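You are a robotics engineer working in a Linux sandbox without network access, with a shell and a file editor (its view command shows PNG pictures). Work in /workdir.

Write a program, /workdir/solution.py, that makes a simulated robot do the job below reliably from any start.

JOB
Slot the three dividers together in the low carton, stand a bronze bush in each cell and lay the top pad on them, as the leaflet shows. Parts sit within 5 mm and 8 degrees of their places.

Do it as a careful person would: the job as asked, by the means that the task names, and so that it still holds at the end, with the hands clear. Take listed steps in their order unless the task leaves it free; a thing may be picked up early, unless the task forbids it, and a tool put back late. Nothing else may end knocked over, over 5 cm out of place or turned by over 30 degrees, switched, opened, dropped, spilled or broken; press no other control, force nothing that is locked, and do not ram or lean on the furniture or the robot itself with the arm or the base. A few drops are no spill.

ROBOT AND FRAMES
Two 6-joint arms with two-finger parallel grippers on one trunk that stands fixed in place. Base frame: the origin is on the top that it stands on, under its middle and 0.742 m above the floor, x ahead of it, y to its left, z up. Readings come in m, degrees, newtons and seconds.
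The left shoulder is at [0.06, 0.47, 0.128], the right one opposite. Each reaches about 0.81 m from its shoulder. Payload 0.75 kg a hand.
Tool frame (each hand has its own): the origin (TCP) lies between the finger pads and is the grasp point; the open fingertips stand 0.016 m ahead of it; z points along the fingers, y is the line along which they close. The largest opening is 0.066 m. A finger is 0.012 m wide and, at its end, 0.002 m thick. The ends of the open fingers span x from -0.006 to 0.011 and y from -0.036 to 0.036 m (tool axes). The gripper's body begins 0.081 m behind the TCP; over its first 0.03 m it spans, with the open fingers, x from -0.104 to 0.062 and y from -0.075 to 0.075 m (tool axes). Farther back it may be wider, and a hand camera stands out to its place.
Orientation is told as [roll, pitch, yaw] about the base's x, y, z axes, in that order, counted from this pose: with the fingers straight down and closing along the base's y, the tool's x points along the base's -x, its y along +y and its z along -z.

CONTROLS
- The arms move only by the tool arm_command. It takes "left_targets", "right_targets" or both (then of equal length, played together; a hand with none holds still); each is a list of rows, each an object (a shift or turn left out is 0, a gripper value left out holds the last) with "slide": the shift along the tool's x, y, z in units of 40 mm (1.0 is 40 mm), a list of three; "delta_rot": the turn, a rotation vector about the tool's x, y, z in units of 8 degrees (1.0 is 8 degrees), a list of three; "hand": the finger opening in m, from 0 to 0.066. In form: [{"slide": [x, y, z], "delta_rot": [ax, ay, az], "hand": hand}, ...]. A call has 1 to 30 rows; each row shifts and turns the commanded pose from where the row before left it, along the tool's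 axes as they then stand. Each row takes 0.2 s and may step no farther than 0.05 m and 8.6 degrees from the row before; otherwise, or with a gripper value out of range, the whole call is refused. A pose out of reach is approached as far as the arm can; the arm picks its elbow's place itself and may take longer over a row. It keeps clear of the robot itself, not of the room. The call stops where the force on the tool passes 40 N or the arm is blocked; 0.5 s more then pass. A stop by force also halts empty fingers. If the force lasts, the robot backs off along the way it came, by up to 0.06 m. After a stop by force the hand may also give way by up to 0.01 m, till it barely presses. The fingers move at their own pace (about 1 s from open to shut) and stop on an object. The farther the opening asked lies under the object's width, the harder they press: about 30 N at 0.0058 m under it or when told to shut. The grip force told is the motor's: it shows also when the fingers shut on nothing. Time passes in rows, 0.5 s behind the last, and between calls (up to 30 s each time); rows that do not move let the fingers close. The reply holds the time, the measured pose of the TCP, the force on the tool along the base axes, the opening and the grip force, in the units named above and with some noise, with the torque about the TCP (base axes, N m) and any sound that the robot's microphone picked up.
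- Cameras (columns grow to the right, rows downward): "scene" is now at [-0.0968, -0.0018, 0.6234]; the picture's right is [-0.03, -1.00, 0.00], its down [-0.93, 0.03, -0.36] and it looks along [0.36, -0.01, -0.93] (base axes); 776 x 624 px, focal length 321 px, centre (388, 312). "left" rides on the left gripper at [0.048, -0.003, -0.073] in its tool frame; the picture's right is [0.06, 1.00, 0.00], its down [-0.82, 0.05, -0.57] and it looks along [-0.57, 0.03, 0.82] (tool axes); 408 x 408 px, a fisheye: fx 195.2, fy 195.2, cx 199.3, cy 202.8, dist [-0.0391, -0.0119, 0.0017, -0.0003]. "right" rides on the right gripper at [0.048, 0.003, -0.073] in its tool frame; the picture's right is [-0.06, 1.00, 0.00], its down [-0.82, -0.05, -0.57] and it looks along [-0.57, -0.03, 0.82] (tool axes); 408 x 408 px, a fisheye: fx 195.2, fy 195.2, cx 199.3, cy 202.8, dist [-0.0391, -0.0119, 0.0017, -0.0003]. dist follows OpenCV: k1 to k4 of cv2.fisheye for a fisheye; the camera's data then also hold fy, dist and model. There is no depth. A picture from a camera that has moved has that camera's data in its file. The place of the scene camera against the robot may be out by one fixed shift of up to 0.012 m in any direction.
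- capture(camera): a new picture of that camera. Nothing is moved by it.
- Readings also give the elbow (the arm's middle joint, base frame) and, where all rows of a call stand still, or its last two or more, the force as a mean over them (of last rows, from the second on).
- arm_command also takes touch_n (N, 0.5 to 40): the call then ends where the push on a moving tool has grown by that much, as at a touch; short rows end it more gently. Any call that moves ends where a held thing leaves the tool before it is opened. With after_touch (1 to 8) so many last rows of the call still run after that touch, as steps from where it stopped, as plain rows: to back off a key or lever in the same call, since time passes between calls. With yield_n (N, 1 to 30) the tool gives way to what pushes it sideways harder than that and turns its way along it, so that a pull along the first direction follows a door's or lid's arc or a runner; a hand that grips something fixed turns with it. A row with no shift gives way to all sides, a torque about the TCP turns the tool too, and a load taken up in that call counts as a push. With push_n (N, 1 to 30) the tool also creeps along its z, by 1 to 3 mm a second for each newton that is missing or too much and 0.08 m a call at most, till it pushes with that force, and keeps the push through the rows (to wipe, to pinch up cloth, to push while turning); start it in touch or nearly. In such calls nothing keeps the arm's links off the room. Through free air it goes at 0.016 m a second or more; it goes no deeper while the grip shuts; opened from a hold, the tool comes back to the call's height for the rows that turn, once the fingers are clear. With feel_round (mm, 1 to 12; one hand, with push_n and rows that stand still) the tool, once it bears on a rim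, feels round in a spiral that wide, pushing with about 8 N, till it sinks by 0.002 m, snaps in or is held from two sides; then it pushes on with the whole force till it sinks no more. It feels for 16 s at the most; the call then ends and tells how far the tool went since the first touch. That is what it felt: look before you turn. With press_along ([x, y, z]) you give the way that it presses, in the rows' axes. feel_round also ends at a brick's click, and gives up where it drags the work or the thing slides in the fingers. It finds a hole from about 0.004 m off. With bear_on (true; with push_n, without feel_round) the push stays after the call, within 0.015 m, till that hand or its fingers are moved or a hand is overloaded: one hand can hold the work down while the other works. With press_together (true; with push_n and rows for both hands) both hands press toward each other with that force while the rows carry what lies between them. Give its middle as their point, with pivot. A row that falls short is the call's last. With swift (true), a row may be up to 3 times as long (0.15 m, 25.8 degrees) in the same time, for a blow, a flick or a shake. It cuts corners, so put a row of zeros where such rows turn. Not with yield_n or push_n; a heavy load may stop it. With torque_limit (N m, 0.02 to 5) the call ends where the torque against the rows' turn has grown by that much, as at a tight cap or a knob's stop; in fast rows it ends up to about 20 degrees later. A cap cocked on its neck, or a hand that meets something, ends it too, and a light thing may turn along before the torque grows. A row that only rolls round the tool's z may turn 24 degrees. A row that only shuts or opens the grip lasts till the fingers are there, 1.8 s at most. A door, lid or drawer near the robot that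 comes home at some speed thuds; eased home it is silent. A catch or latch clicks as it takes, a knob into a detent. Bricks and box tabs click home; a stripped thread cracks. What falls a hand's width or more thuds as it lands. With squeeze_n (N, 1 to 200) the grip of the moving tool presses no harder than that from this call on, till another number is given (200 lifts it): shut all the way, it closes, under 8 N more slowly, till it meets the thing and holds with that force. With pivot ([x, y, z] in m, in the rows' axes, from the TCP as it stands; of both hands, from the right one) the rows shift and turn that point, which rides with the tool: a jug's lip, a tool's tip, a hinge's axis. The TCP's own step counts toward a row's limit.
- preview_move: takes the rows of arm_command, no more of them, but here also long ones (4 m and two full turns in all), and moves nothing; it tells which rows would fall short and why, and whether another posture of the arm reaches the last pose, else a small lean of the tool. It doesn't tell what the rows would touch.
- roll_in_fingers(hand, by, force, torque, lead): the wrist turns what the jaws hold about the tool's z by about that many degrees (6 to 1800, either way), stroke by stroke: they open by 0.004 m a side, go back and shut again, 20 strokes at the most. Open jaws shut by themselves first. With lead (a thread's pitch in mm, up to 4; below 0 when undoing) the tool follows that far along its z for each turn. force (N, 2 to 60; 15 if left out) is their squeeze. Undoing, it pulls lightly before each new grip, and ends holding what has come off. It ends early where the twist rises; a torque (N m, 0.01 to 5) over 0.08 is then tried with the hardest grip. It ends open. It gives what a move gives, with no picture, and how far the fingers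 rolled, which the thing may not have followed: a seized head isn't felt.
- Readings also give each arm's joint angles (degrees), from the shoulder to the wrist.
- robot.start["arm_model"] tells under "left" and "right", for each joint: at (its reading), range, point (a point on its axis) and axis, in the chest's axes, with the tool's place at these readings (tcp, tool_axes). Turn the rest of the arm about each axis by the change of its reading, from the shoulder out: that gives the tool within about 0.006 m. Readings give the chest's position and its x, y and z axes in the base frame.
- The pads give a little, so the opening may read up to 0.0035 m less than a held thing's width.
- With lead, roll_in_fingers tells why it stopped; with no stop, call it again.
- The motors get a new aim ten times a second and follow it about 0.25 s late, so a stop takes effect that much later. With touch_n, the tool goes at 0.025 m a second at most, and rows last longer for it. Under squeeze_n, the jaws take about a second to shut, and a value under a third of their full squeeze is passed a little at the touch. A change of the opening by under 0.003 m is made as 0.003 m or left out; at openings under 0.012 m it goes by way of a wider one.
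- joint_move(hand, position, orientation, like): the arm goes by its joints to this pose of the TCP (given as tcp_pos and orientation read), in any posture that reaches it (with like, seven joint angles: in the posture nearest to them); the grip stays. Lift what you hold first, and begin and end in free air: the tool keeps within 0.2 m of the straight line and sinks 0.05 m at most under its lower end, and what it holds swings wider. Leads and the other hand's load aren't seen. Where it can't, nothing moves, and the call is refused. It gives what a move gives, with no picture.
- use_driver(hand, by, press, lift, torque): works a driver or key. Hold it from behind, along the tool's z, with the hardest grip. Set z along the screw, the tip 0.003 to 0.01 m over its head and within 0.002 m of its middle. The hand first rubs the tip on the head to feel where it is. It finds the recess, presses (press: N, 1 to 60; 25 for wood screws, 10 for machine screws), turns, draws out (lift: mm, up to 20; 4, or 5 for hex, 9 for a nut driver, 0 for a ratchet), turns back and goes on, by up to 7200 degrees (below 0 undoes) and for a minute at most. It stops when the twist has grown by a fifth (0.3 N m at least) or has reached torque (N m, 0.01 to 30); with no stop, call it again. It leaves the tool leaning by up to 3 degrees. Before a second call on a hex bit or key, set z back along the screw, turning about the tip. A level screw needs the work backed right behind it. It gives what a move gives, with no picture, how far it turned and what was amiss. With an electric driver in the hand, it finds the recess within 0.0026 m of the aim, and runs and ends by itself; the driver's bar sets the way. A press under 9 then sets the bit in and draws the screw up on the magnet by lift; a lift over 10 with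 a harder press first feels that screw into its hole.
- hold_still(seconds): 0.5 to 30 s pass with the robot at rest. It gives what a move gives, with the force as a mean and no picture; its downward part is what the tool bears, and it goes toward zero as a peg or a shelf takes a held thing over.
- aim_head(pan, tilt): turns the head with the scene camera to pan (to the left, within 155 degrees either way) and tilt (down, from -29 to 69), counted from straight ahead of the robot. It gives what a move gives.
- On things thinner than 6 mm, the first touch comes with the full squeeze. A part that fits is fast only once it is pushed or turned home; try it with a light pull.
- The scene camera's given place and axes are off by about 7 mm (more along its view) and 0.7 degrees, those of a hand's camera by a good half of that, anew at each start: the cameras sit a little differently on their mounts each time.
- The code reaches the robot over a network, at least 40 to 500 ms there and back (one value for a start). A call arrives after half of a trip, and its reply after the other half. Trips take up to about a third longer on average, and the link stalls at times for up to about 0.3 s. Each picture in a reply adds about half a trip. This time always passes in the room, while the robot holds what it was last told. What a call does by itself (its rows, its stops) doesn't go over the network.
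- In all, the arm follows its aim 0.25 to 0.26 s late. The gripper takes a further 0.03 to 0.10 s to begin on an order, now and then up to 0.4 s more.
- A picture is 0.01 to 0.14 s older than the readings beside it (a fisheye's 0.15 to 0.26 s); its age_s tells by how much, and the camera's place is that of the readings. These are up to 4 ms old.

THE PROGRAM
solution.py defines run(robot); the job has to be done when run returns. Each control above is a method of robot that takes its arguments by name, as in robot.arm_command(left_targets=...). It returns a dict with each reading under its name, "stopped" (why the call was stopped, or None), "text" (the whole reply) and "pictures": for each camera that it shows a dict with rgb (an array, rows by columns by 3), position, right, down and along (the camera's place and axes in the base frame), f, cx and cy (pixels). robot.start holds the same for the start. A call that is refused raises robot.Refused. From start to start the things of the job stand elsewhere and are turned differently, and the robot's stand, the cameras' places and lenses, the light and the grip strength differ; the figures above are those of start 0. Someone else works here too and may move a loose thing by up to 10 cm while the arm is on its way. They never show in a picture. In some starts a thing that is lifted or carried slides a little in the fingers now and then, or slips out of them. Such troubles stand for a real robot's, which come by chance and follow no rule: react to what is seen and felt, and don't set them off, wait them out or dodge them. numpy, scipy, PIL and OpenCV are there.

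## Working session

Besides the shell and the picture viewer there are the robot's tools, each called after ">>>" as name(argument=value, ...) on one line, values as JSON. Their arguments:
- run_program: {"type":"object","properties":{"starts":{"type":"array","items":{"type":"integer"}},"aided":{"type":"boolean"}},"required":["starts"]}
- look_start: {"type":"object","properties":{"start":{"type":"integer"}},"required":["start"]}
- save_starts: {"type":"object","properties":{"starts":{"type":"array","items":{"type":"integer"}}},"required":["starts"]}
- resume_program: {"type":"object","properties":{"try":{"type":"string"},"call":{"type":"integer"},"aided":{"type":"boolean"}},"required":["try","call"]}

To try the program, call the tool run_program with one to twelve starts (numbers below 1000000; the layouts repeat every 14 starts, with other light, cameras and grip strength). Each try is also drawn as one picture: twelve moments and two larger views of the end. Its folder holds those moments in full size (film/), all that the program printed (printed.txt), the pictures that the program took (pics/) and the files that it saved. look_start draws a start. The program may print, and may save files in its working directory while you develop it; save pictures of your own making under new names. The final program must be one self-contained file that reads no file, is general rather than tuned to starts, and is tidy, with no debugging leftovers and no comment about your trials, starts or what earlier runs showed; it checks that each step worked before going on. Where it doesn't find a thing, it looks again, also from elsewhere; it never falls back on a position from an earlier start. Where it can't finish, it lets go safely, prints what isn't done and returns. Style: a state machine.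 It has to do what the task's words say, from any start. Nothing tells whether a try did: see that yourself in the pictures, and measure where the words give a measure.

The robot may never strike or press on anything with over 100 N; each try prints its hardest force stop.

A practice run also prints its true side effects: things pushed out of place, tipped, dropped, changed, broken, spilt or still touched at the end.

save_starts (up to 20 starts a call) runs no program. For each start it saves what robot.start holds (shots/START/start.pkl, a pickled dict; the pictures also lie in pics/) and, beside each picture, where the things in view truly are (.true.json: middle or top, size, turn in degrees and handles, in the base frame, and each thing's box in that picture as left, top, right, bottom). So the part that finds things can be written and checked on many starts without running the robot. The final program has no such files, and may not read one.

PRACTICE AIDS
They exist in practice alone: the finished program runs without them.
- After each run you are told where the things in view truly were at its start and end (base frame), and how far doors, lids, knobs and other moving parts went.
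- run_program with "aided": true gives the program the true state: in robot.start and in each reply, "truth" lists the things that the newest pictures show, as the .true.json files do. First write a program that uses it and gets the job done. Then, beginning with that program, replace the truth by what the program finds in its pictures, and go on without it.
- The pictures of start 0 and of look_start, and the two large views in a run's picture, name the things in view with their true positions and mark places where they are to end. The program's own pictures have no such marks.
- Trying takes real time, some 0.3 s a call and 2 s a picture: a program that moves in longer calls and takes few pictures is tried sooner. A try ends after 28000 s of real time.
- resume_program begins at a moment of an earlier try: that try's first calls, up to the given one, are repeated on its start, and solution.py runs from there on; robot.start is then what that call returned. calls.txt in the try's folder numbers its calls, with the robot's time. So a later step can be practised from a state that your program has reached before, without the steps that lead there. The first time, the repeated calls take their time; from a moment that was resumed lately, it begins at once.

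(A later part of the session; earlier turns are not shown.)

View /workdir/v/sv0.png

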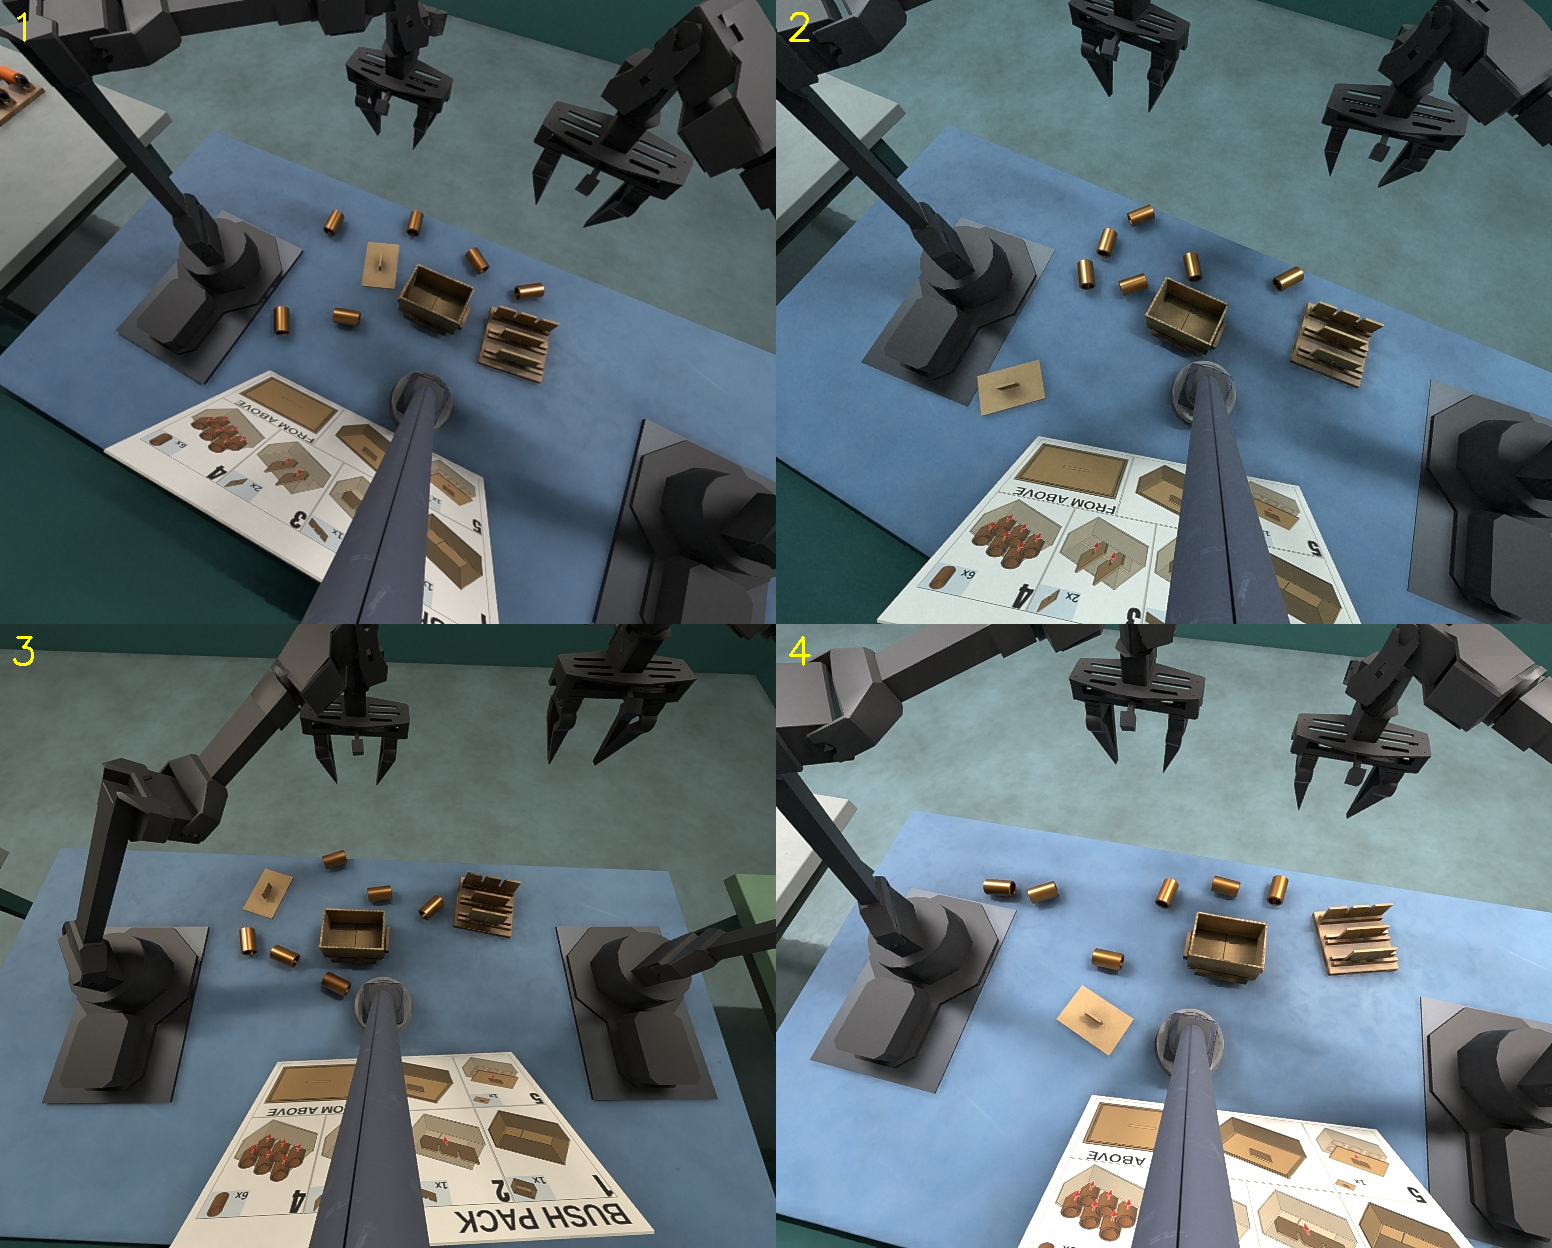

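View /workdir/v/sv1.png

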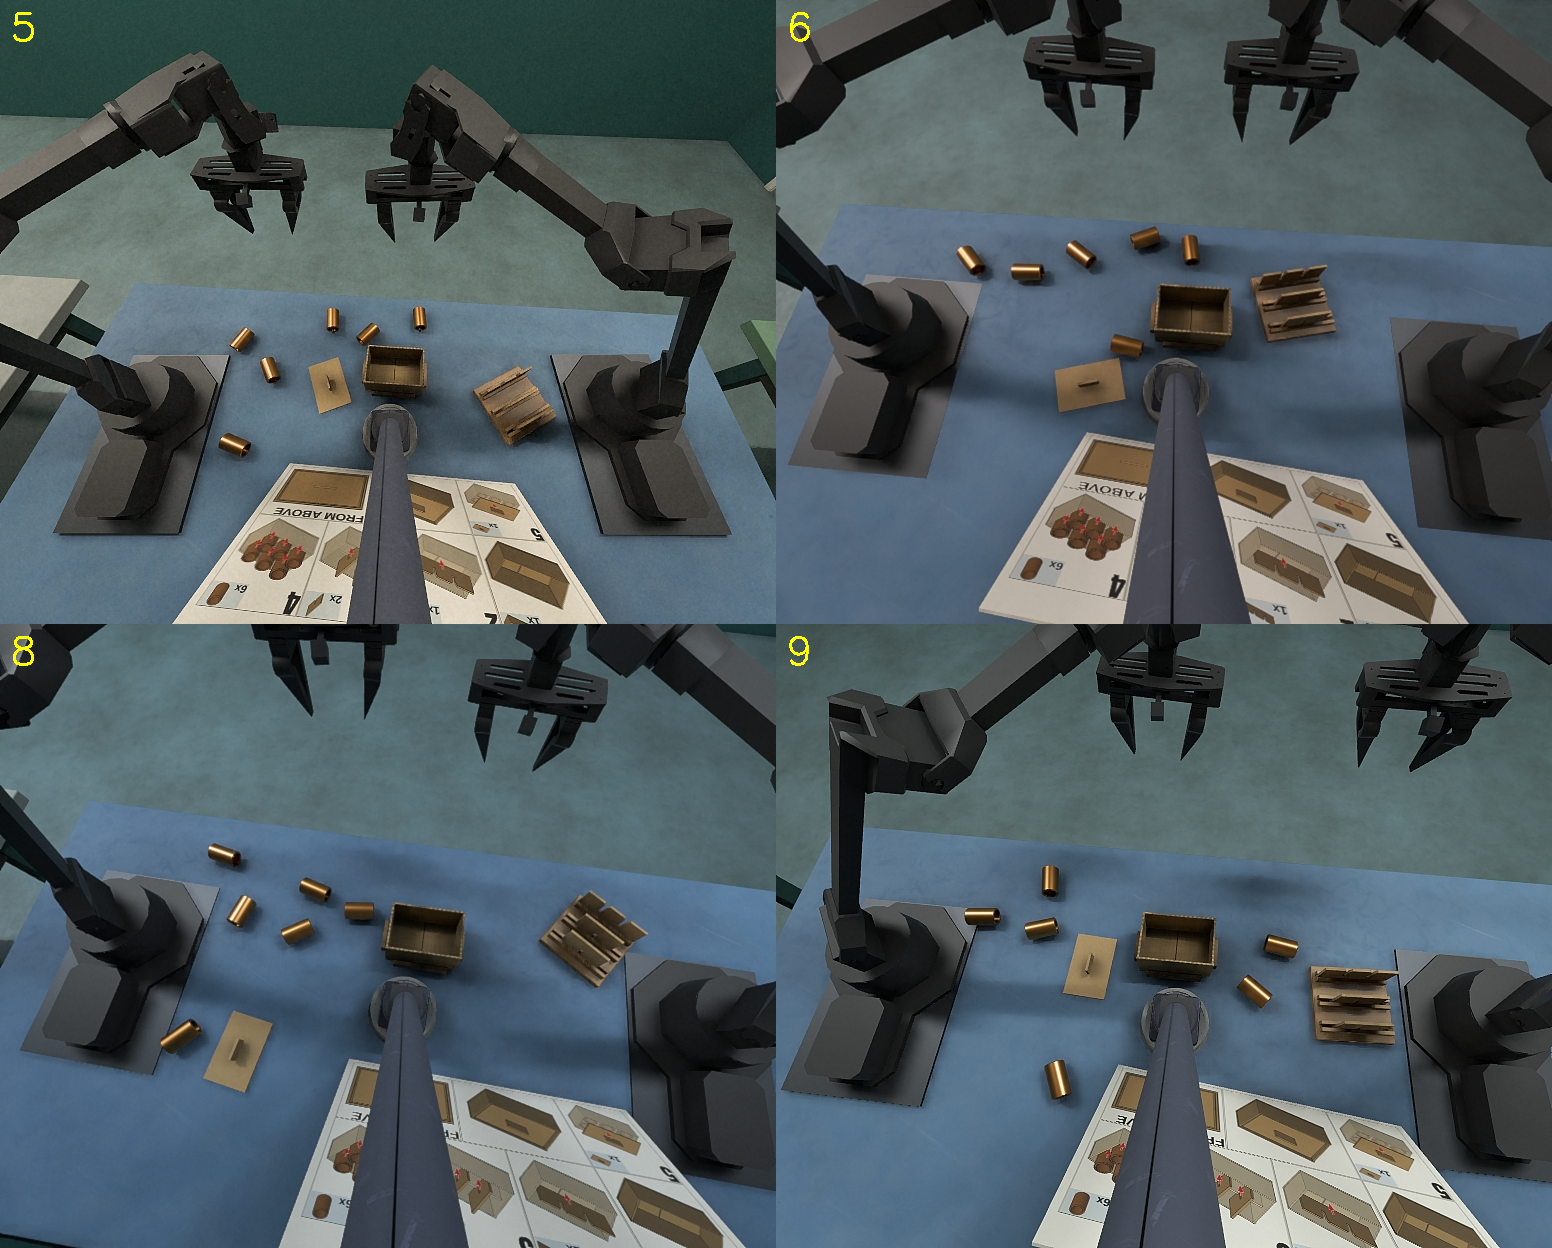

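View /workdir/v/sv2.png

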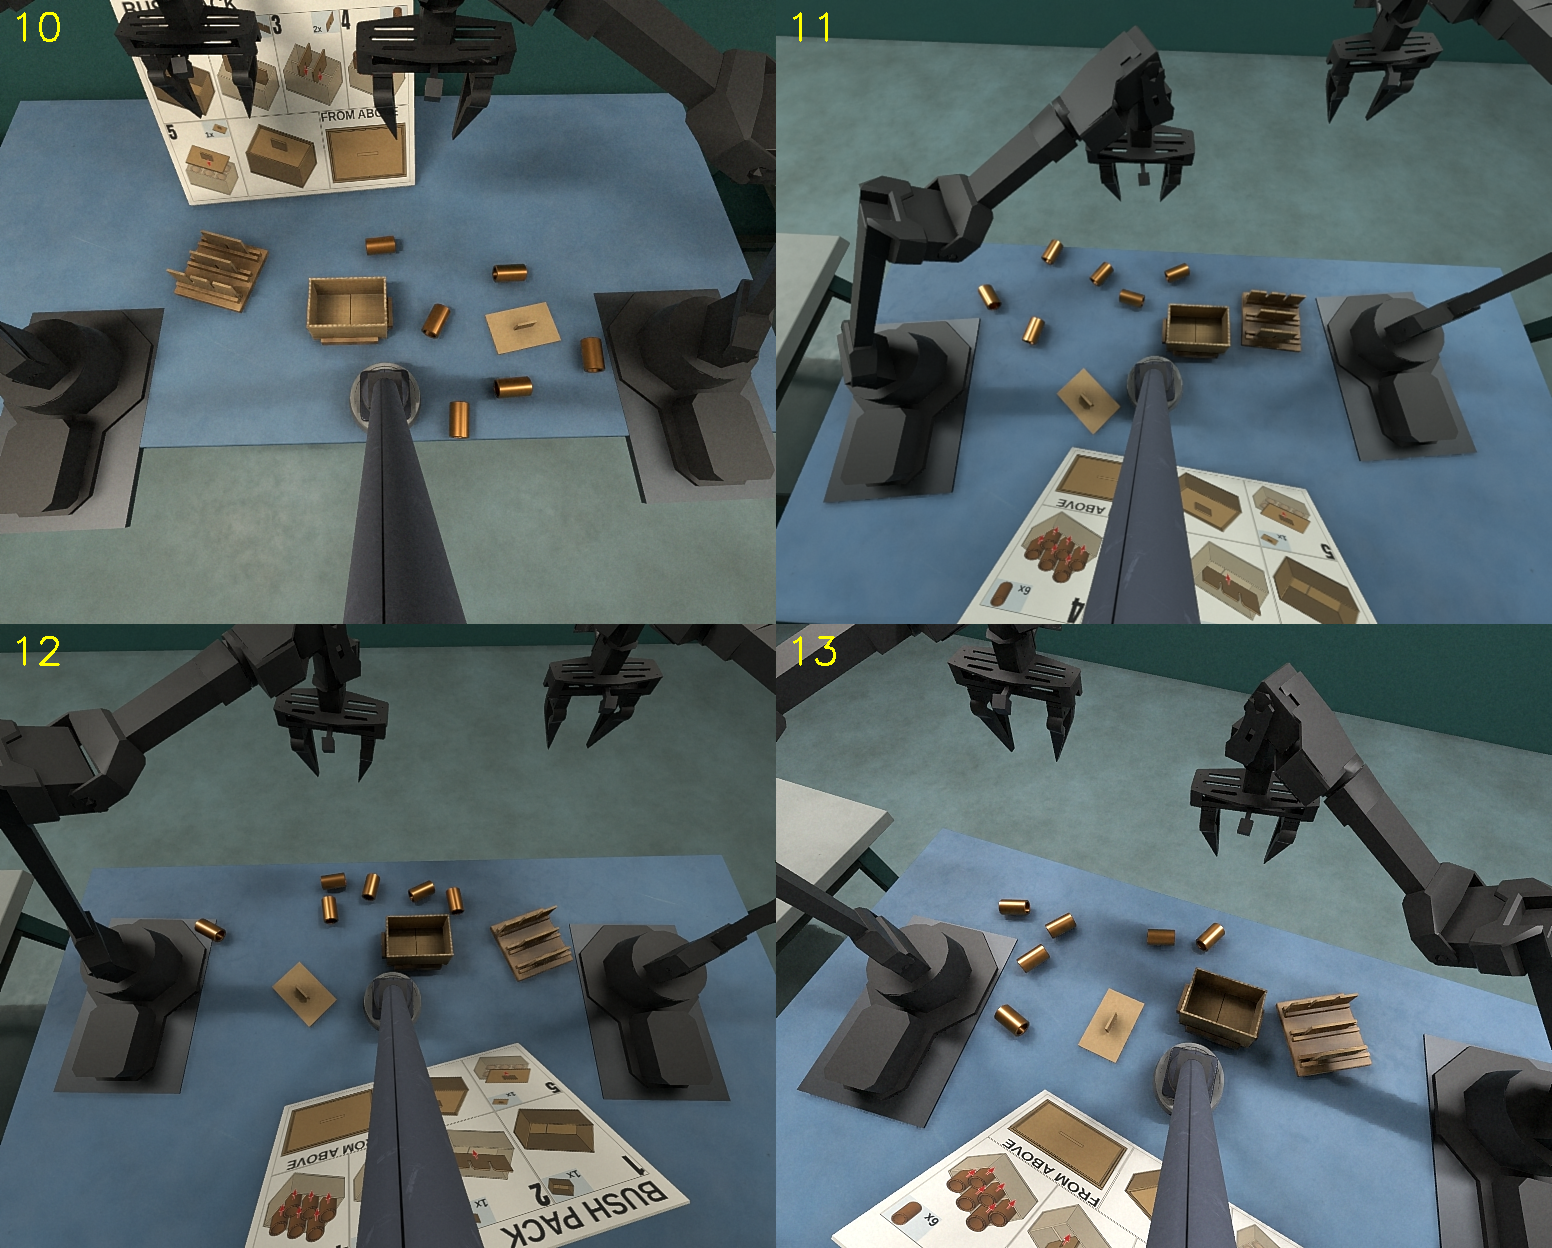

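```bash
cd /workdir; python3 -c "
import pickle,cv2,numpy as np
g=lambda s:pickle.load(open(f'shots/{s}/start.pkl','rb'))['pictures']['scene']['rgb'][...,::-1]
a=cv2.resize(g(2)[430:624,100:590][::-1,::-1],None,fx=2.6,fy=2.6,interpolation=cv2.INTER_CUBIC)
b=cv2.resize(g(10)[220:360,155:410],None,fx=5,fy=5,interpolation=cv2.INTER_CUBIC)
w=min(a.shape[1],b.shape[1])
cv2.imwrite('v/z.png',np.vstack([a[:,:w],b[:,:w]]))
"; python3 -c "import cv2,scipy,numpy;print(cv2.__version__,scipy.__version__,numpy.__version__)"; which gcc cc g++; python3 -c "import matplotlib"
```

```text
4.12.0 1.16.1 2.3.5which: no gcc in (/usr/local/sbin:/usr/local/bin:/usr/sbin:/usr/bin:/sbin:/bin)
which: no cc in (/usr/local/sbin:/usr/local/bin:/usr/sbin:/usr/bin:/sbin:/bin)
which: no g++ in (/usr/local/sbin:/usr/local/bin:/usr/sbin:/usr/bin:/sbin:/bin)
Traceback (most recent call last):
  File "<string>", line 1, in <module>
    import matplotlib
ModuleNotFoundError: No module named 'matplotlib'
```

View /workdir/v/z.png

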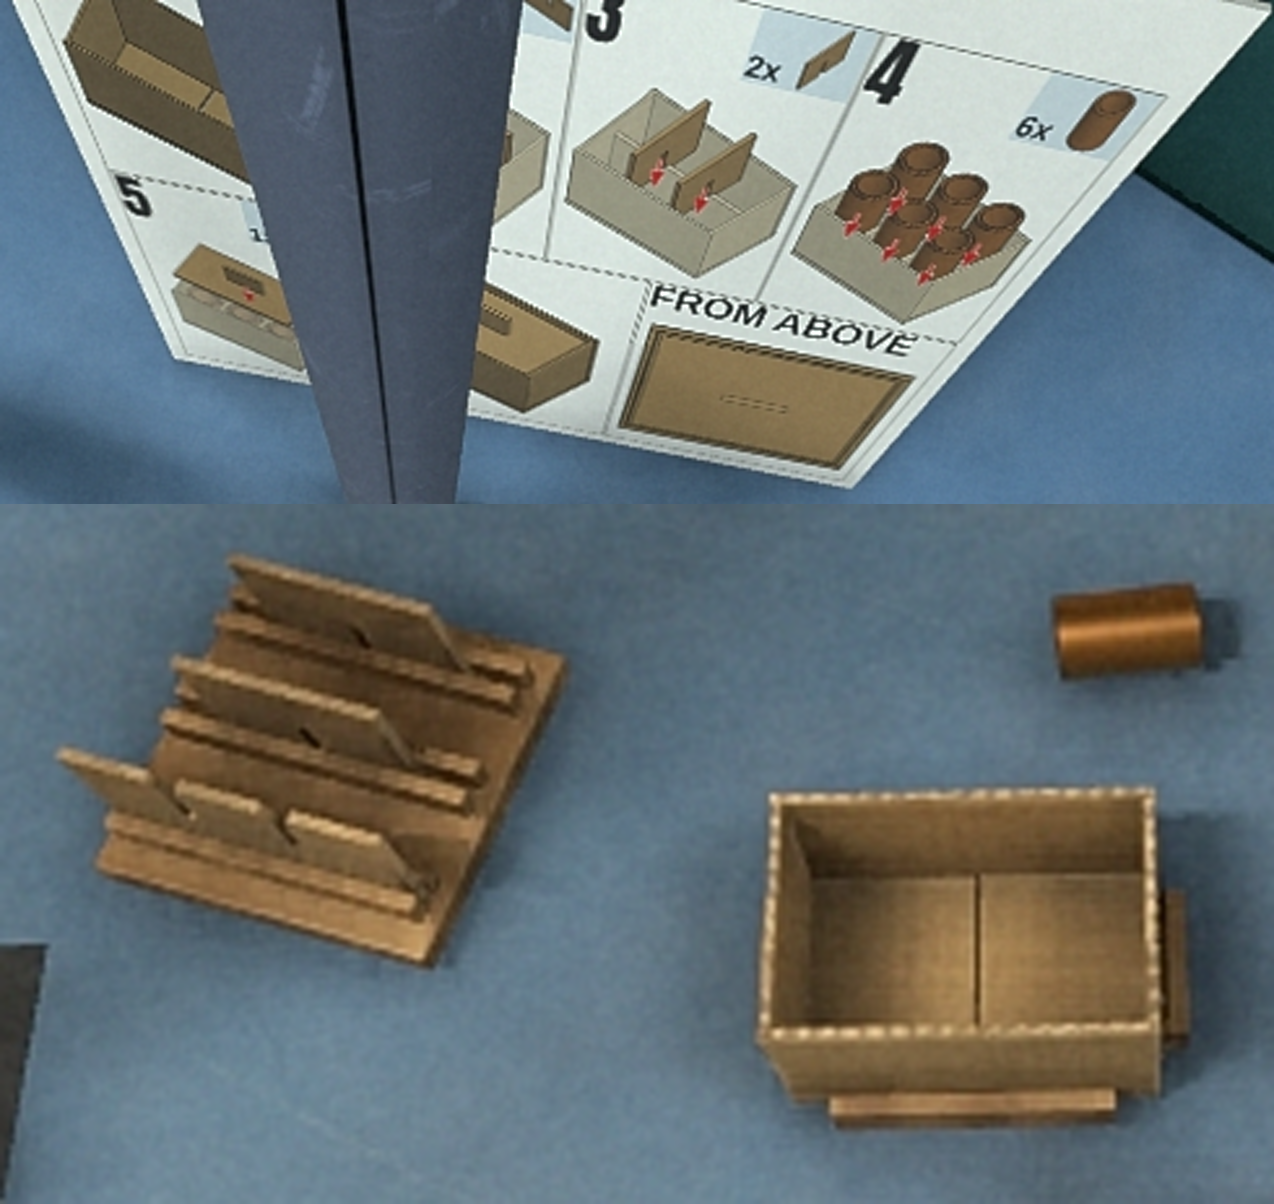

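```bash
cd /workdir
cat > solution.py <<'E'
import numpy as np, pickle
from scipy.spatial.transform import Rotation as Rot
R0=np.diag([-1.,1,-1])
def pose(r,s):
    return np.array(r[s+'_tcp_pos']), Rot.from_euler('xyz',r[s+'_orientation'],degrees=True).as_matrix()@R0
def ori(yaw,pitch=0,roll=0):
    return Rot.from_euler('xyz',[roll,pitch,yaw],degrees=True).as_matrix()@R0
LOG=[]
def run(robot):
    st={'r':robot.start}
    cmd={s:pose(robot.start,s) for s in('left','right')}
    def go(s,p,R,hand=None,step=0.03,**kw):
        p0,Ra=cmd[s]; p=np.array(p,float)
        rv=Rot.from_matrix(Ra.T@R).as_rotvec()
        n=int(max(1,np.ceil(np.linalg.norm(p-p0)/step),np.ceil(np.degrees(np.linalg.norm(rv))/7.5)))
        rows=[]
        for i in range(n):
            Ri=Ra@Rot.from_rotvec(rv*i/n).as_matrix()
            row={'slide':list(Ri.T@(p-p0)/n/0.04),'delta_rot':list(np.degrees(rv)/n/8)}
            if hand is not None: row['hand']=hand
            rows.append(row)
        r=robot.arm_command(**{s+'_targets':rows},**kw)
        cmd[s]=(p,R)
        q,Q=pose(r,s)
        print(s,'t',r['t'],'n',n,'aim',p.round(4),'err',((q-p)*1000).round(1),np.degrees(Rot.from_matrix(Q@R.T).as_rotvec()).round(1),'F',r[s+'_wrist_force'],r[s+'_joint angles'],r['stopped'],list(r['pictures']))
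        LOG.append(('go',s,p,R,r))
        return r
    def cap(c):
        r=robot.capture(camera=c); LOG.append(('cap',c,r)); return r
    r=go('right',[0.25,-0.25,0.2],ori(30)); print(r['text'])
    r=cap('right'); print(r['text']); print(r.keys())
    go('right',[0.25,-0.25,0.2],ori(30))
    go('right',[0.25,-0.25,0.2],ori(30))
    for k in range(5): go('right',[0.25+0.001*(k+1),-0.25,0.2],ori(30))
    for k in range(5): go('right',[0.255-0.002*(k+1),-0.25,0.2],ori(30))
    go('right',[0.19,-0.19,0.12],ori(-2)); cap('right')
    go('right',[0.167,-0.17,0.12],ori(88)); cap('right')
    go('right',[0.207,-0.189,0.09],ori(88),hand=0.03); cap('right')
    go('right',[0.115,0.07,0.14],ori(84)); cap('right')
    go('right',[0.115,0.07,0.10],ori(84),hand=0.0); robot.hold_still(seconds=1); cap('right'); cap('scene')
    go('right',[0.115,0.07,0.10],ori(0),hand=0.066); cap('right')
    go('right',[0.25,-0.25,0.2],ori(30))
    go('left',[0.219,0.093,0.10],ori(-60)); cap('left')
    go('left',[0.146,0.185,0.06],ori(-50,-45)); cap('left'); cap('scene')
    go('left',[0.146,0.185,0.12],ori(-50,0))
    go('left',[-0.09,0.28,0.12],ori(-120,0)); cap('left')
    go('left',[-0.102,0.31,0.07],ori(-54,0)); cap('left')
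    print(robot.preview_move(left_targets=[{'slide':[0,0,-20]}])['text'])
    pickle.dump((robot.start,LOG),open('log.pkl','wb'))
E
```

```text
(no output)
```

>>> run_program(starts=[2], aided=true)

```text
start 2: the program ran to its end; ended at 42 s after 40 calls; force stops 0; side effects: none; picture: runs/003_start2/film.png
truly, at the start (base frame, m): long divider middle [0.207, -0.189, 0.035], turned 88.0 degrees; short divider middle [0.167, -0.187, 0.035], turned 88.0 degrees; short divider middle [0.127, -0.186, 0.035], turned 88.0 degrees; bronze bush middle [0.219, 0.093, 0.014], turned -60.0 degrees; bronze bush middle [0.134, 0.276, 0.014], turned -60.0 degrees; bronze bush middle [0.293, 0.229, 0.014], turned 47.0 degrees; bronze bush middle [0.259, -0.083, 0.014], turned 49.0 degrees; bronze bush middle [0.146, 0.185, 0.014], turned -140.0 degrees; bronze bush middle [0.211, 0.267, 0.014], turned 99.0 degrees; top pad middle [-0.102, 0.31, 0.012], turned 126.0 degrees; divider holder middle [0.167, -0.187, 0.011], turned 88.0 degrees; low carton middle [0.115, 0.07, 0.031], turned 84.0 degrees
truly, at the end (base frame, m): long divider middle [0.207, -0.189, 0.035], turned 88.0 degrees; short divider middle [0.167, -0.187, 0.035], turned 88.0 degrees; short divider middle [0.127, -0.186, 0.035], turned 88.0 degrees; bronze bush middle [0.219, 0.093, 0.014], turned -60.0 degrees; bronze bush middle [0.134, 0.276, 0.014], turned -60.0 degrees; bronze bush middle [0.293, 0.229, 0.014], turned 47.0 degrees; bronze bush middle [0.259, -0.083, 0.014], turned 49.0 degrees; bronze bush middle [0.146, 0.185, 0.014], turned -140.0 degrees; bronze bush middle [0.211, 0.267, 0.014], turned 99.0 degrees; top pad middle [-0.102, 0.31, 0.012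], turned 126.0 degrees; divider holder middle [0.167, -0.187, 0.011], turned 88.0 degrees; low carton middle [0.115, 0.07, 0.031], turned 84.0 degrees; leaflet middle [-0.212, 0.004, 0.131], turned 101.0 degrees
.1 -0.   0.1] F [0.3, 1.0, 0.0] [48.8, -12.5, 0.0, 109.0, 0.1, 83.4, 18.6] None []
right t 9.8 n 1 aim [ 0.249 -0.25   0.2  ] err [ 1.6 -0.2  0.2] [ 0.1 -0.   0. ] F [2.1, 1.4, 1.2] [49.1, -12.6, 0.0, 109.1, 0.0, 83.4, 19.0] None []
right t 10.6 n 1 aim [ 0.247 -0.25   0.2  ] err [ 2.4 -0.6 -0.1] [ 0.1 -0.  -0.1] F [1.3, 1.4, -0.1] [49.2, -12.8, 0.0, 109.4, 0.0, 83.4, 19.2] None []
right t 11.4 n 1 aim [ 0.245 -0.25   0.2  ] err [ 2.6 -0.5 -0.1] [ 0.1 -0.   0. ] F [1.0, 1.1, 0.1] [49.5, -13.0, 0.0, 109.5, 0.0, 83.4, 19.5] None []
right t 13.0 n 5 aim [ 0.19 -0.19  0.12] err [ 1.9 -0.4  5.2] [ 0.6 -0.5  0.1] F [0.2, 0.4, 0.7] [64.9, -6.2, 0.0, 117.3, -0.2, 68.2, 66.8] None []
right t 16.1 n 12 aim [ 0.167 -0.17   0.12 ] err [ 2.4 -3.3  0.5] [ 0.3 -0.6 -1. ] F [-0.2, -1.5, 0.6] [70.1, -4.4, 0.0, 116.2, -0.6, 67.8, -16.7] None []
right t 17.3 n 2 aim [ 0.207 -0.189  0.09 ] err [0.1 1.5 4. ] [ 0.5 -0.7  0.1] F [-0.5, 0.5, 0.0] [62.8, -2.1, 0.0, 119.1, -0.5, 62.3, -25.2] None []
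right t 20.0 n 10 aim [0.115 0.07  0.14 ] err [ 2.8 -3.2 -1. ] [-0.5 -0.9  0.2] F [-0.7, -4.1, -1.2] [84.2, 41.1, 0.0, 44.3, -0.9, 95.0, -0.1] None []
right t 21.1 n 2 aim [0.115 0.07  0.1  ] err [ 2.2 -0.2 -1.5] [-0.2 -0.6  0.3] F [-0.1, 2.6, 0.0] [84.2, 41.5, 0.0, 51.3, -0.6, 87.3, -0.1] None []
right t 25.9 n 12 aim [0.115 0.07  0.1  ] err [ 2.5  0.4 -0.3] [ 0.  -0.8  0.5] F [0.2, 1.4, 1.3] [84.2, 41.5, 0.0, 51.1, -0.7, 87.2, 83.7] None []
right t 29.2 n 13 aim [ 0.25 -0.25  0.2 ] err [0.6 1.9 0.3] [ 0.2 -0.2  0.1] F [1.1, 2.0, 0.8] [49.4, -12.4, 0.0, 108.9, 0.0, 83.3, 19.2] None []
left t 31.6 n 9 aim [0.219 0.093 0.1  ] err [3.1 2.7 1.5] [ 0.5 -0.1  0.6] F [-1.1, 2.9, -0.8] [66.8, 13.6, 0.0, 96.8, -0.4, 70.2, 7.4] None []
left t 33.8 n 7 aim [0.146 0.185 0.06 ] err [ 3.4 -1.4  1. ] [ 0.2 -0.3  0.5] F [0.2, -2.5, -0.5] [90.9, -13.3, 0.0, 153.8, -84.9, 28.2, 115.9] None []
left t 36.0 n 7 aim [0.146 0.185 0.12 ] err [-0.3  3.  -1.6] [ 0.1 -0.6 -0.1] F [-1.3, 2.6, -0.7] [73.5, -7.9, 0.0, 120.5, -0.6, 67.4, 23.6] None []
left t 38.6 n 10 aim [-0.09  0.28  0.12] err [ 6.6  2.  -4.5] [-0.1 -1.3  0.7] F [1.3, 1.3, -1.0] [128.2, -18.2, 0.0, 131.0, -1.1, 68.0, 9.3] None []
left t 41.3 n 9 aim [-0.102  0.31   0.07 ] err [ 3.1 -2.9 -1.3] [-0.7 -1.   0.2] F [-1.1, -0.7, -0.4] [135.3, -15.4, 0.0, 138.8, -1.3, 56.9, 82.1] None []
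left hand would fall short: row 1 (row 1: joint 5 at its end (1 is at the shoulder); short by 0.46 m and 0.0 degrees; no clear posture reaches the last pose from here)
```

```bash
cd /workdir; ls runs/003_start2 runs/003_start2/pics; head -c 5000 runs/003_start2/printed.txt; head -20 runs/003_start2/calls.txt | cut -c1-200; cat > mont.py <<'E'
import sys,cv2,numpy as np,os
def mont(ims,cols,out,scale=1,names=None):
    ims=[cv2.resize(i,None,fx=scale,fy=scale,interpolation=cv2.INTER_CUBIC if scale>1 else cv2.INTER_AREA) for i in ims]
    h=max(i.shape[0] for i in ims); w=max(i.shape[1] for i in ims)
    rows=-(-len(ims)//cols); M=np.zeros((rows*h,cols*w,3),np.uint8)
    for k,i in enumerate(ims):
        y,x=k//cols*h,k%cols*w
        M[y:y+i.shape[0],x:x+i.shape[1]]=i
        if names: cv2.putText(M,str(names[k]),(x+3,y+14),0,0.5,(0,255,255),1)
    cv2.imwrite(out,M)
if __name__=='__main__':
    f=sys.argv[3:]
    mont([cv2.imread(x) for x in f],int(sys.argv[1]),'v/m.png',float(sys.argv[2]),[os.path.basename(x)[:-4] for x in f])
E
python3 mont.py 3 1.5 $(ls runs/003_start2/pics/*right.png | tail -6)
```

```text
runs/003_start2:
calls.txt
film
film.png
log.pkl
pics
printed.txt
solution.py

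runs/003_start2/pics:
000_left.json
000_left.png
000_right.json
000_right.png
000_scene.json
000_scene.png
002_right.json
002_right.png
018_right.json
018_right.png
021_right.json
021_right.png
023_right.json
023_right.png
025_right.json
025_right.png
029_right.json
029_right.png
030_scene.json
030_scene.png
032_right.json
032_right.png
036_left.json
036_left.png
038_left.json
038_left.png
039_scene.json
039_scene.png
042_left.json
042_left.png
045_left.json
045_left.png
right t 1.8 n 6 aim [ 0.25 -0.25  0.2 ] err [0.  2.4 0.1] [ 0.1 -0.   0.1] F [1.1, 0.9, 0.7] [49.5, -12.3, 0.0, 108.8, 0.1, 83.4, 19.3] None []
t: 1.8
left_tcp_pos: [0.3391, 0.2443, 0.2448]
left_orientation: [0.6, 0.9, -0.1]
left_wrist_force: [-0.1, -0.8, 1.0]
left_moment: [0.0, -0.02, 0.04]
left_grip_width: 0.066
left_grip_force: 0.0
left_joint angles: [38.9, 0.8, 0.0, 85.9, 0.1, 94.5, 38.8]
left_elbow: [0.1091, 0.4299, 0.427]
right_tcp_pos: [0.25, -0.2476, 0.2001]
right_orientation: [0.1, -0.1, 30.1]
right_wrist_force: [1.1, 0.9, 0.7]
right_moment: [-0.01, 0.03, -0.02]
right_grip_width: 0.066
right_grip_force: 0.0
right_joint angles: [49.5, -12.3, 0.0, 108.8, 0.1, 83.4, 19.3]
right_elbow: [0.056, -0.4749, 0.4341]
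right joints allow a turn about the tool's z of: [150.0, -190.0]
chest position: [-0.0, 0.0, 0.1281]
chest axes: [[1.0, 0.0, 0.0], [0.0, 1.0, 0.0], [0.0, 0.0, 1.0]]
head pan, tilt: [20.6, 68.0]
taken
dict_keys(['stopped', 'text', 'taken', 'truth', 'pictures'])
right t 2.7 n 1 aim [ 0.25 -0.25  0.2 ] err [-0.2  1.6 -0.3] [ 0.1 -0.   0.2] F [0.9, 2.2, 0.4] [49.4, -12.5, 0.0, 109.0, 0.1, 83.4, 19.2] None []
right t 3.5 n 1 aim [ 0.25 -0.25  0.2 ] err [-0.2  1.6 -0.3] [ 0.1 -0.   0.2] F [1.7, 2.2, 0.7] [49.4, -12.5, 0.0, 109.0, 0.1, 83.4, 19.2] None []
right t 4.3 n 1 aim [ 0.251 -0.25   0.2  ] err [-1.1  1.5 -0.3] [ 0.1 -0.   0.2] F [1.3, 0.8, -0.3] [49.4, -12.5, 0.0, 109.0, 0.1, 83.4, 19.1] None []
right t 5.1 n 1 aim [ 0.252 -0.25   0.2  ] err [-2.   1.4 -0.3] [ 0.1 -0.   0.2] F [-0.1, 1.0, 0.6] [49.3, -12.5, 0.0, 109.0, 0.1, 83.4, 19.1] None []
right t 5.9 n 1 aim [ 0.253 -0.25   0.2  ] err [-2.2  0.7  0. ] [ 0.1 -0.   0.2] F [-0.6, 0.2, 0.4] [49.2, -12.5, 0.0, 109.0, 0.1, 83.4, 18.9] None []
right t 6.7 n 1 aim [ 0.254 -0.25   0.2  ] err [-2.7  0.1 -0.2] [ 0.1 -0.   0.2] F [0.3, 0.4, 0.1] [49.0, -12.5, 0.0, 109.0, 0.1, 83.4, 18.7] None []
right t 7.5 n 1 aim [ 0.255 -0.25   0.2  ] err [-2.7 -0.6 -0.2] [ 0.1 -0.   0.2] F [0.3, 0.5, 0.2] [48.8, -12.5, 0.0, 109.0, 0.1, 83.4, 18.5] None []
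right t 8.2 n 1 aim [ 0.253 -0.25   0.2  ] err [-0.8 -0.6 -0.2] [ 0.1 -0.   0.2] F [-0.3, 0.4, 0.1] [48.8, -12.5, 0.0, 109.0, 0.1, 83.4, 18.5] None []
right t 9.0 n 1 aim [ 0.251 -0.25   0.2  ] err [ 1.2 -0.6 -0.2] [ 0.1 -0.   0.1] F [0.3, 1.0, 0.0] [48.8, -12.5, 0.0, 109.0, 0.1, 83.4, 18.6] None []
right t 9.8 n 1 aim [ 0.249 -0.25   0.2  ] err [ 1.6 -0.2  0.2] [ 0.1 -0.   0. ] F [2.1, 1.4, 1.2] [49.1, -12.6, 0.0, 109.1, 0.0, 83.4, 19.0] None []
right t 10.6 n 1 aim [ 0.247 -0.25   0.2  ] err [ 2.4 -0.6 -0.1] [ 0.1 -0.  -0.1] F [1.3, 1.4, -0.1] [49.2, -12.8, 0.0, 109.4, 0.0, 83.4, 19.2] None []
right t 11.4 n 1 aim [ 0.245 -0.25   0.2  ] err [ 2.6 -0.5 -0.1] [ 0.1 -0.   0. ] F [1.0, 1.1, 0.1] [49.5, -13.0, 0.0, 109.5, 0.0, 83.4, 19.5] None []
right t 13.0 n 5 aim [ 0.19 -0.19  0.12] err [ 1.9 -0.4  5.2] [ 0.6 -0.5  0.1] F [0.2, 0.4, 0.7] [64.9, -6.2, 0.0, 117.3, -0.2, 68.2, 66.8] None []
right t 16.1 n 12 aim [ 0.167 -0.17   0.12 ] err [ 2.4 -3.3  0.5] [ 0.3 -0.6 -1. ] F [-0.2, -1.5, 0.6] [70.1, -4.4, 0.0, 116.2, -0.6, 67.8, -16.7] None []
right t 17.3 n 2 aim [ 0.207 -0.189  0.09 ] err [0.1 1.5 4. ] [ 0.5 -0.7  0.1] F [-0.5, 0.5, 0.0] [62.8, -2.1, 0.0, 119.1, -0.5, 62.3, -25.2] None []
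right t 20.0 n 10 aim [0.115 0.07  0.14 ] err [ 2.8 -3.2 -1. ] [-0.5 -0.9  0.2] F [-0.7, -4.1, -1.2] [84.2, 41.1, 0.0, 44.3, -0.9, 95.0, -0.1] None []
right t 21.1 n 2 aim [0.115 0.07  0.1  ] err [ 2.2 -0.2 -1.5] [-0.2 -0.6  0.3] F [-0.1, 2.6, 0.0] [84.2, 41.5, 0.0, 51.3, -0.6, 87.3, -0.1] None []
right t 25.9 n 12 aim [0.115 0.07  0.1  ] err [ 2.5  0.4 -0.3] [ 0.  -0.8  0.5] F [0.2, 1.4, 1.3] [84.2, 41.5, 0.0, 51.1, -0.7, 87.2, 83.7] None []
right t 29.2 n 13 aim [ 0.25 -0.25  0.2 ] err [0.6 1.9 0.3] [ 0.2 -0.2  0.1] F [1.1, 2.0, 0.8] [49.4, -12.4, 0.0, 108.9, 0.0, 83.3, 19.2] None []
left t 31.6 n 9 aim [0.219 0.093 0.1  ] err [3.1 2.7 1.5] [ 0.5 -0.1  0.6] F [-1.1, 2.9, -0.8] [66.8, 13.6, 0.0, 96.8, -0.4, 70.2, 7.4] None []
left t 33.8 n 7 aim [0.146 0.185 0.06 ] err [ 3.4 -1.4  1. ] [ 0.2 -0.3  0.5] F [0.2, -2.5, -0.5] [90.9, -13.3, 0.0, 153.8, -84.9, 28.2, 115.9] None []
left t 36.0 n 7 aim [0.146 0.185 0.12 ] err [-0.3  3.  -1.6] [ 0.1 -0.6 -0.1] F [-1.3, 2.6, -0.7] [73.5, -7.9, 0.0, 120.5, -0.6, 67.4, 23.6] None []
left t 38.6 n 10 aim [-0.09  0.28  0.12] err [ 6.6  2.  -4.5] [-0.1 -1.3  0.7] F [1.3, 1.3, -1.0] [128.2, -18.2, 0.0, 131.0, -1.1, 68.0, 9.3] None []
left t 41.3 n 9 aim [-0.102  0.31   0.07 ] err [ 3.1 -2.9 -1.3] [-0.7 -1.   0.2] F [-1.1, -0.7, -0.4] [135.3, -15.4, 0.0, 138.8, -1.3, 56.9, 82.1] None []
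left hand would fall short: row 1 (row 1: joint 5 at its end (1 is at the shoulder); short by 0.46 m and 0.0 degrees; no clear posture reaches the last pose from here)
1 1.8 s arm_command
2 1.9 s capture
3 2.7 s arm_command
4 3.5 s arm_command
5 4.3 s arm_command
6 5.1 s arm_command
7 5.9 s arm_command
8 6.7 s arm_command
9 7.5 s arm_command
10 8.2 s arm_command
11 9.0 s arm_command
12 9.8 s arm_command
13 10.6 s arm_command
14 11.4 s arm_command
15 13.0 s arm_command
16 13.1 s capture
17 16.1 s arm_command
18 16.1 s capture
19 17.3 s arm_command
20 17.4 s capture
```

View /workdir/v/m.png

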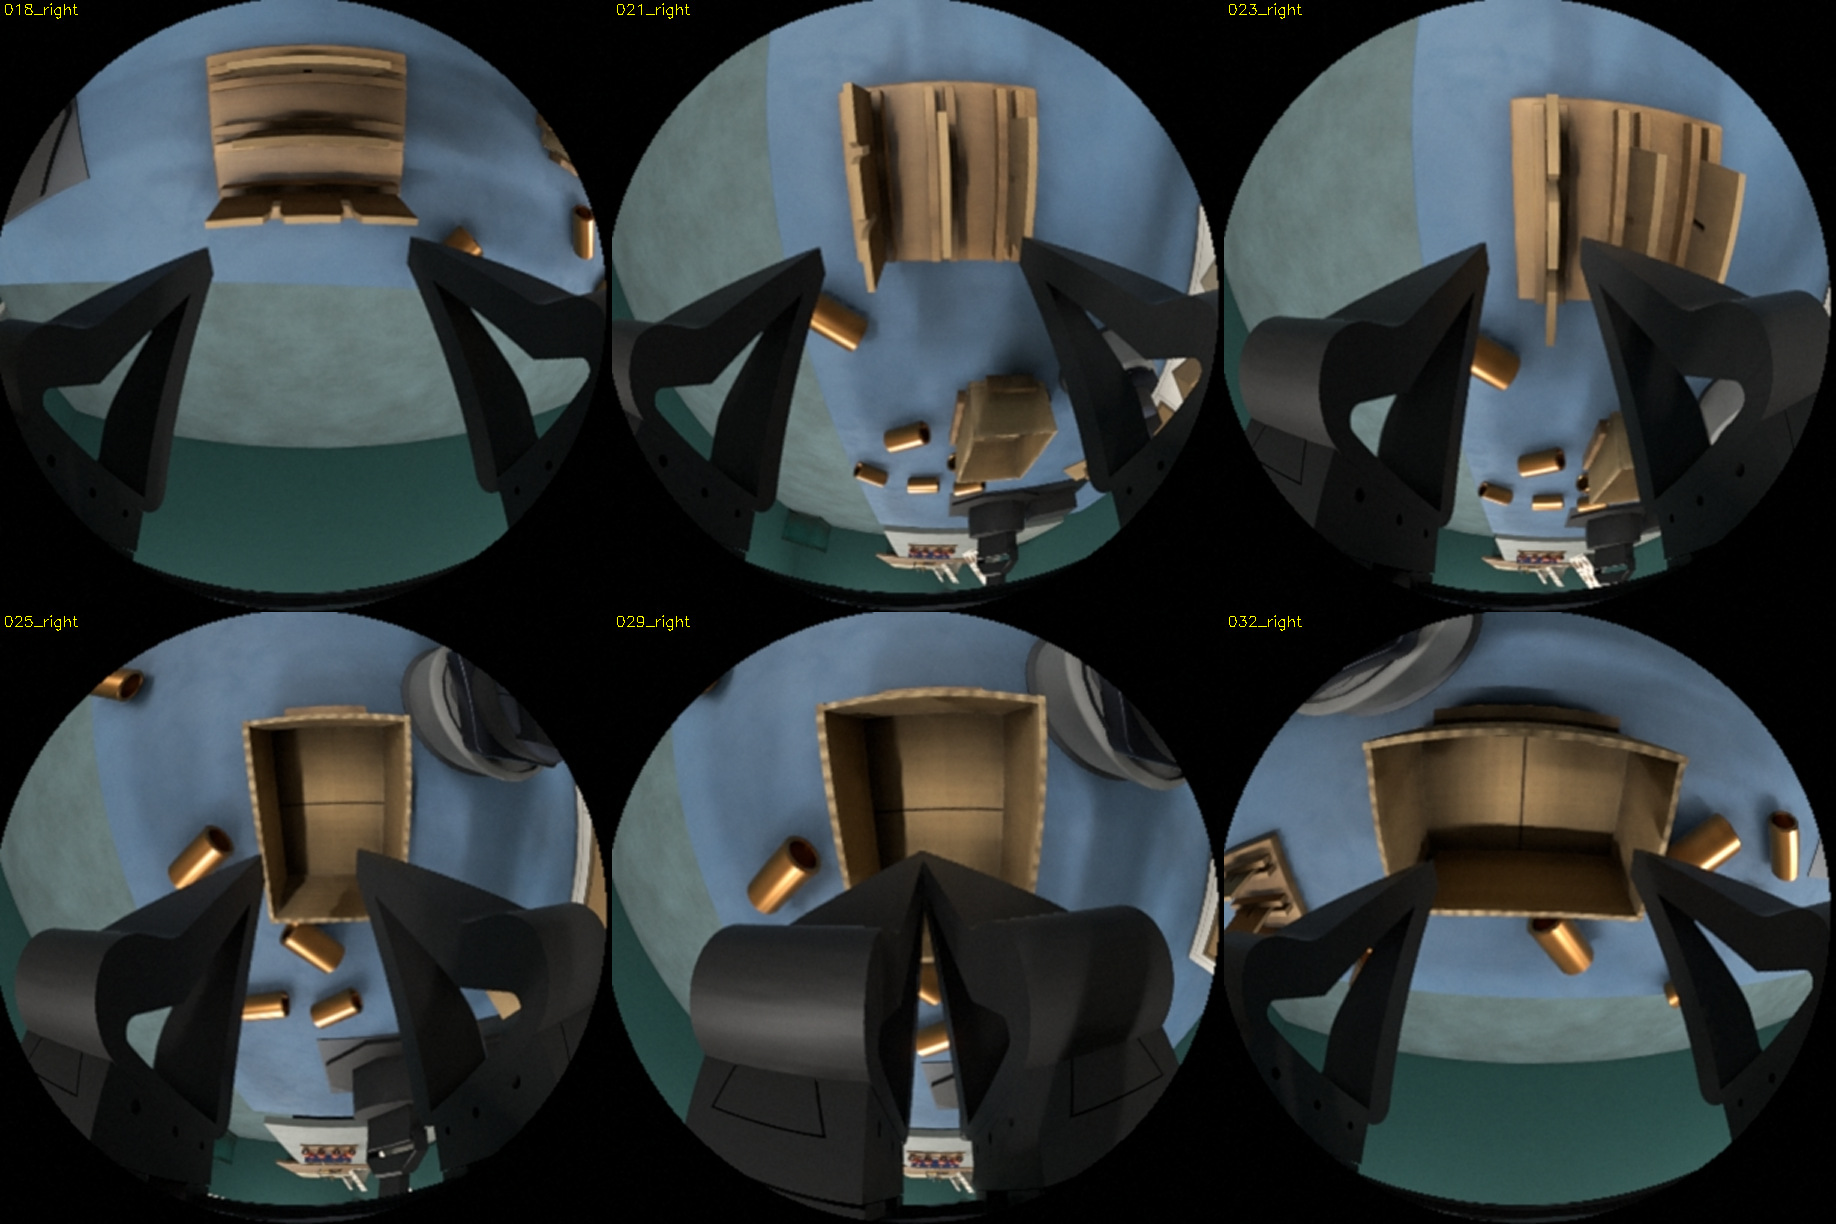

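```bash
cd /workdir; python3 -c "
import cv2
from mont import mont
P='runs/003_start2/pics/'
z=lambda f,y,x,n:cv2.resize(cv2.imread(P+f)[y:y+n,x:x+n],(612,612),interpolation=cv2.INTER_CUBIC)
mont([z('036_left.png',0,0,408),z('038_left.png',0,0,408),z('042_left.png',0,0,408),z('045_left.png',0,0,408),z('018_right.png',15,130,155),z('023_right.png',55,180,175)],3,'v/m.png')
"
```

```text
(no output)
```

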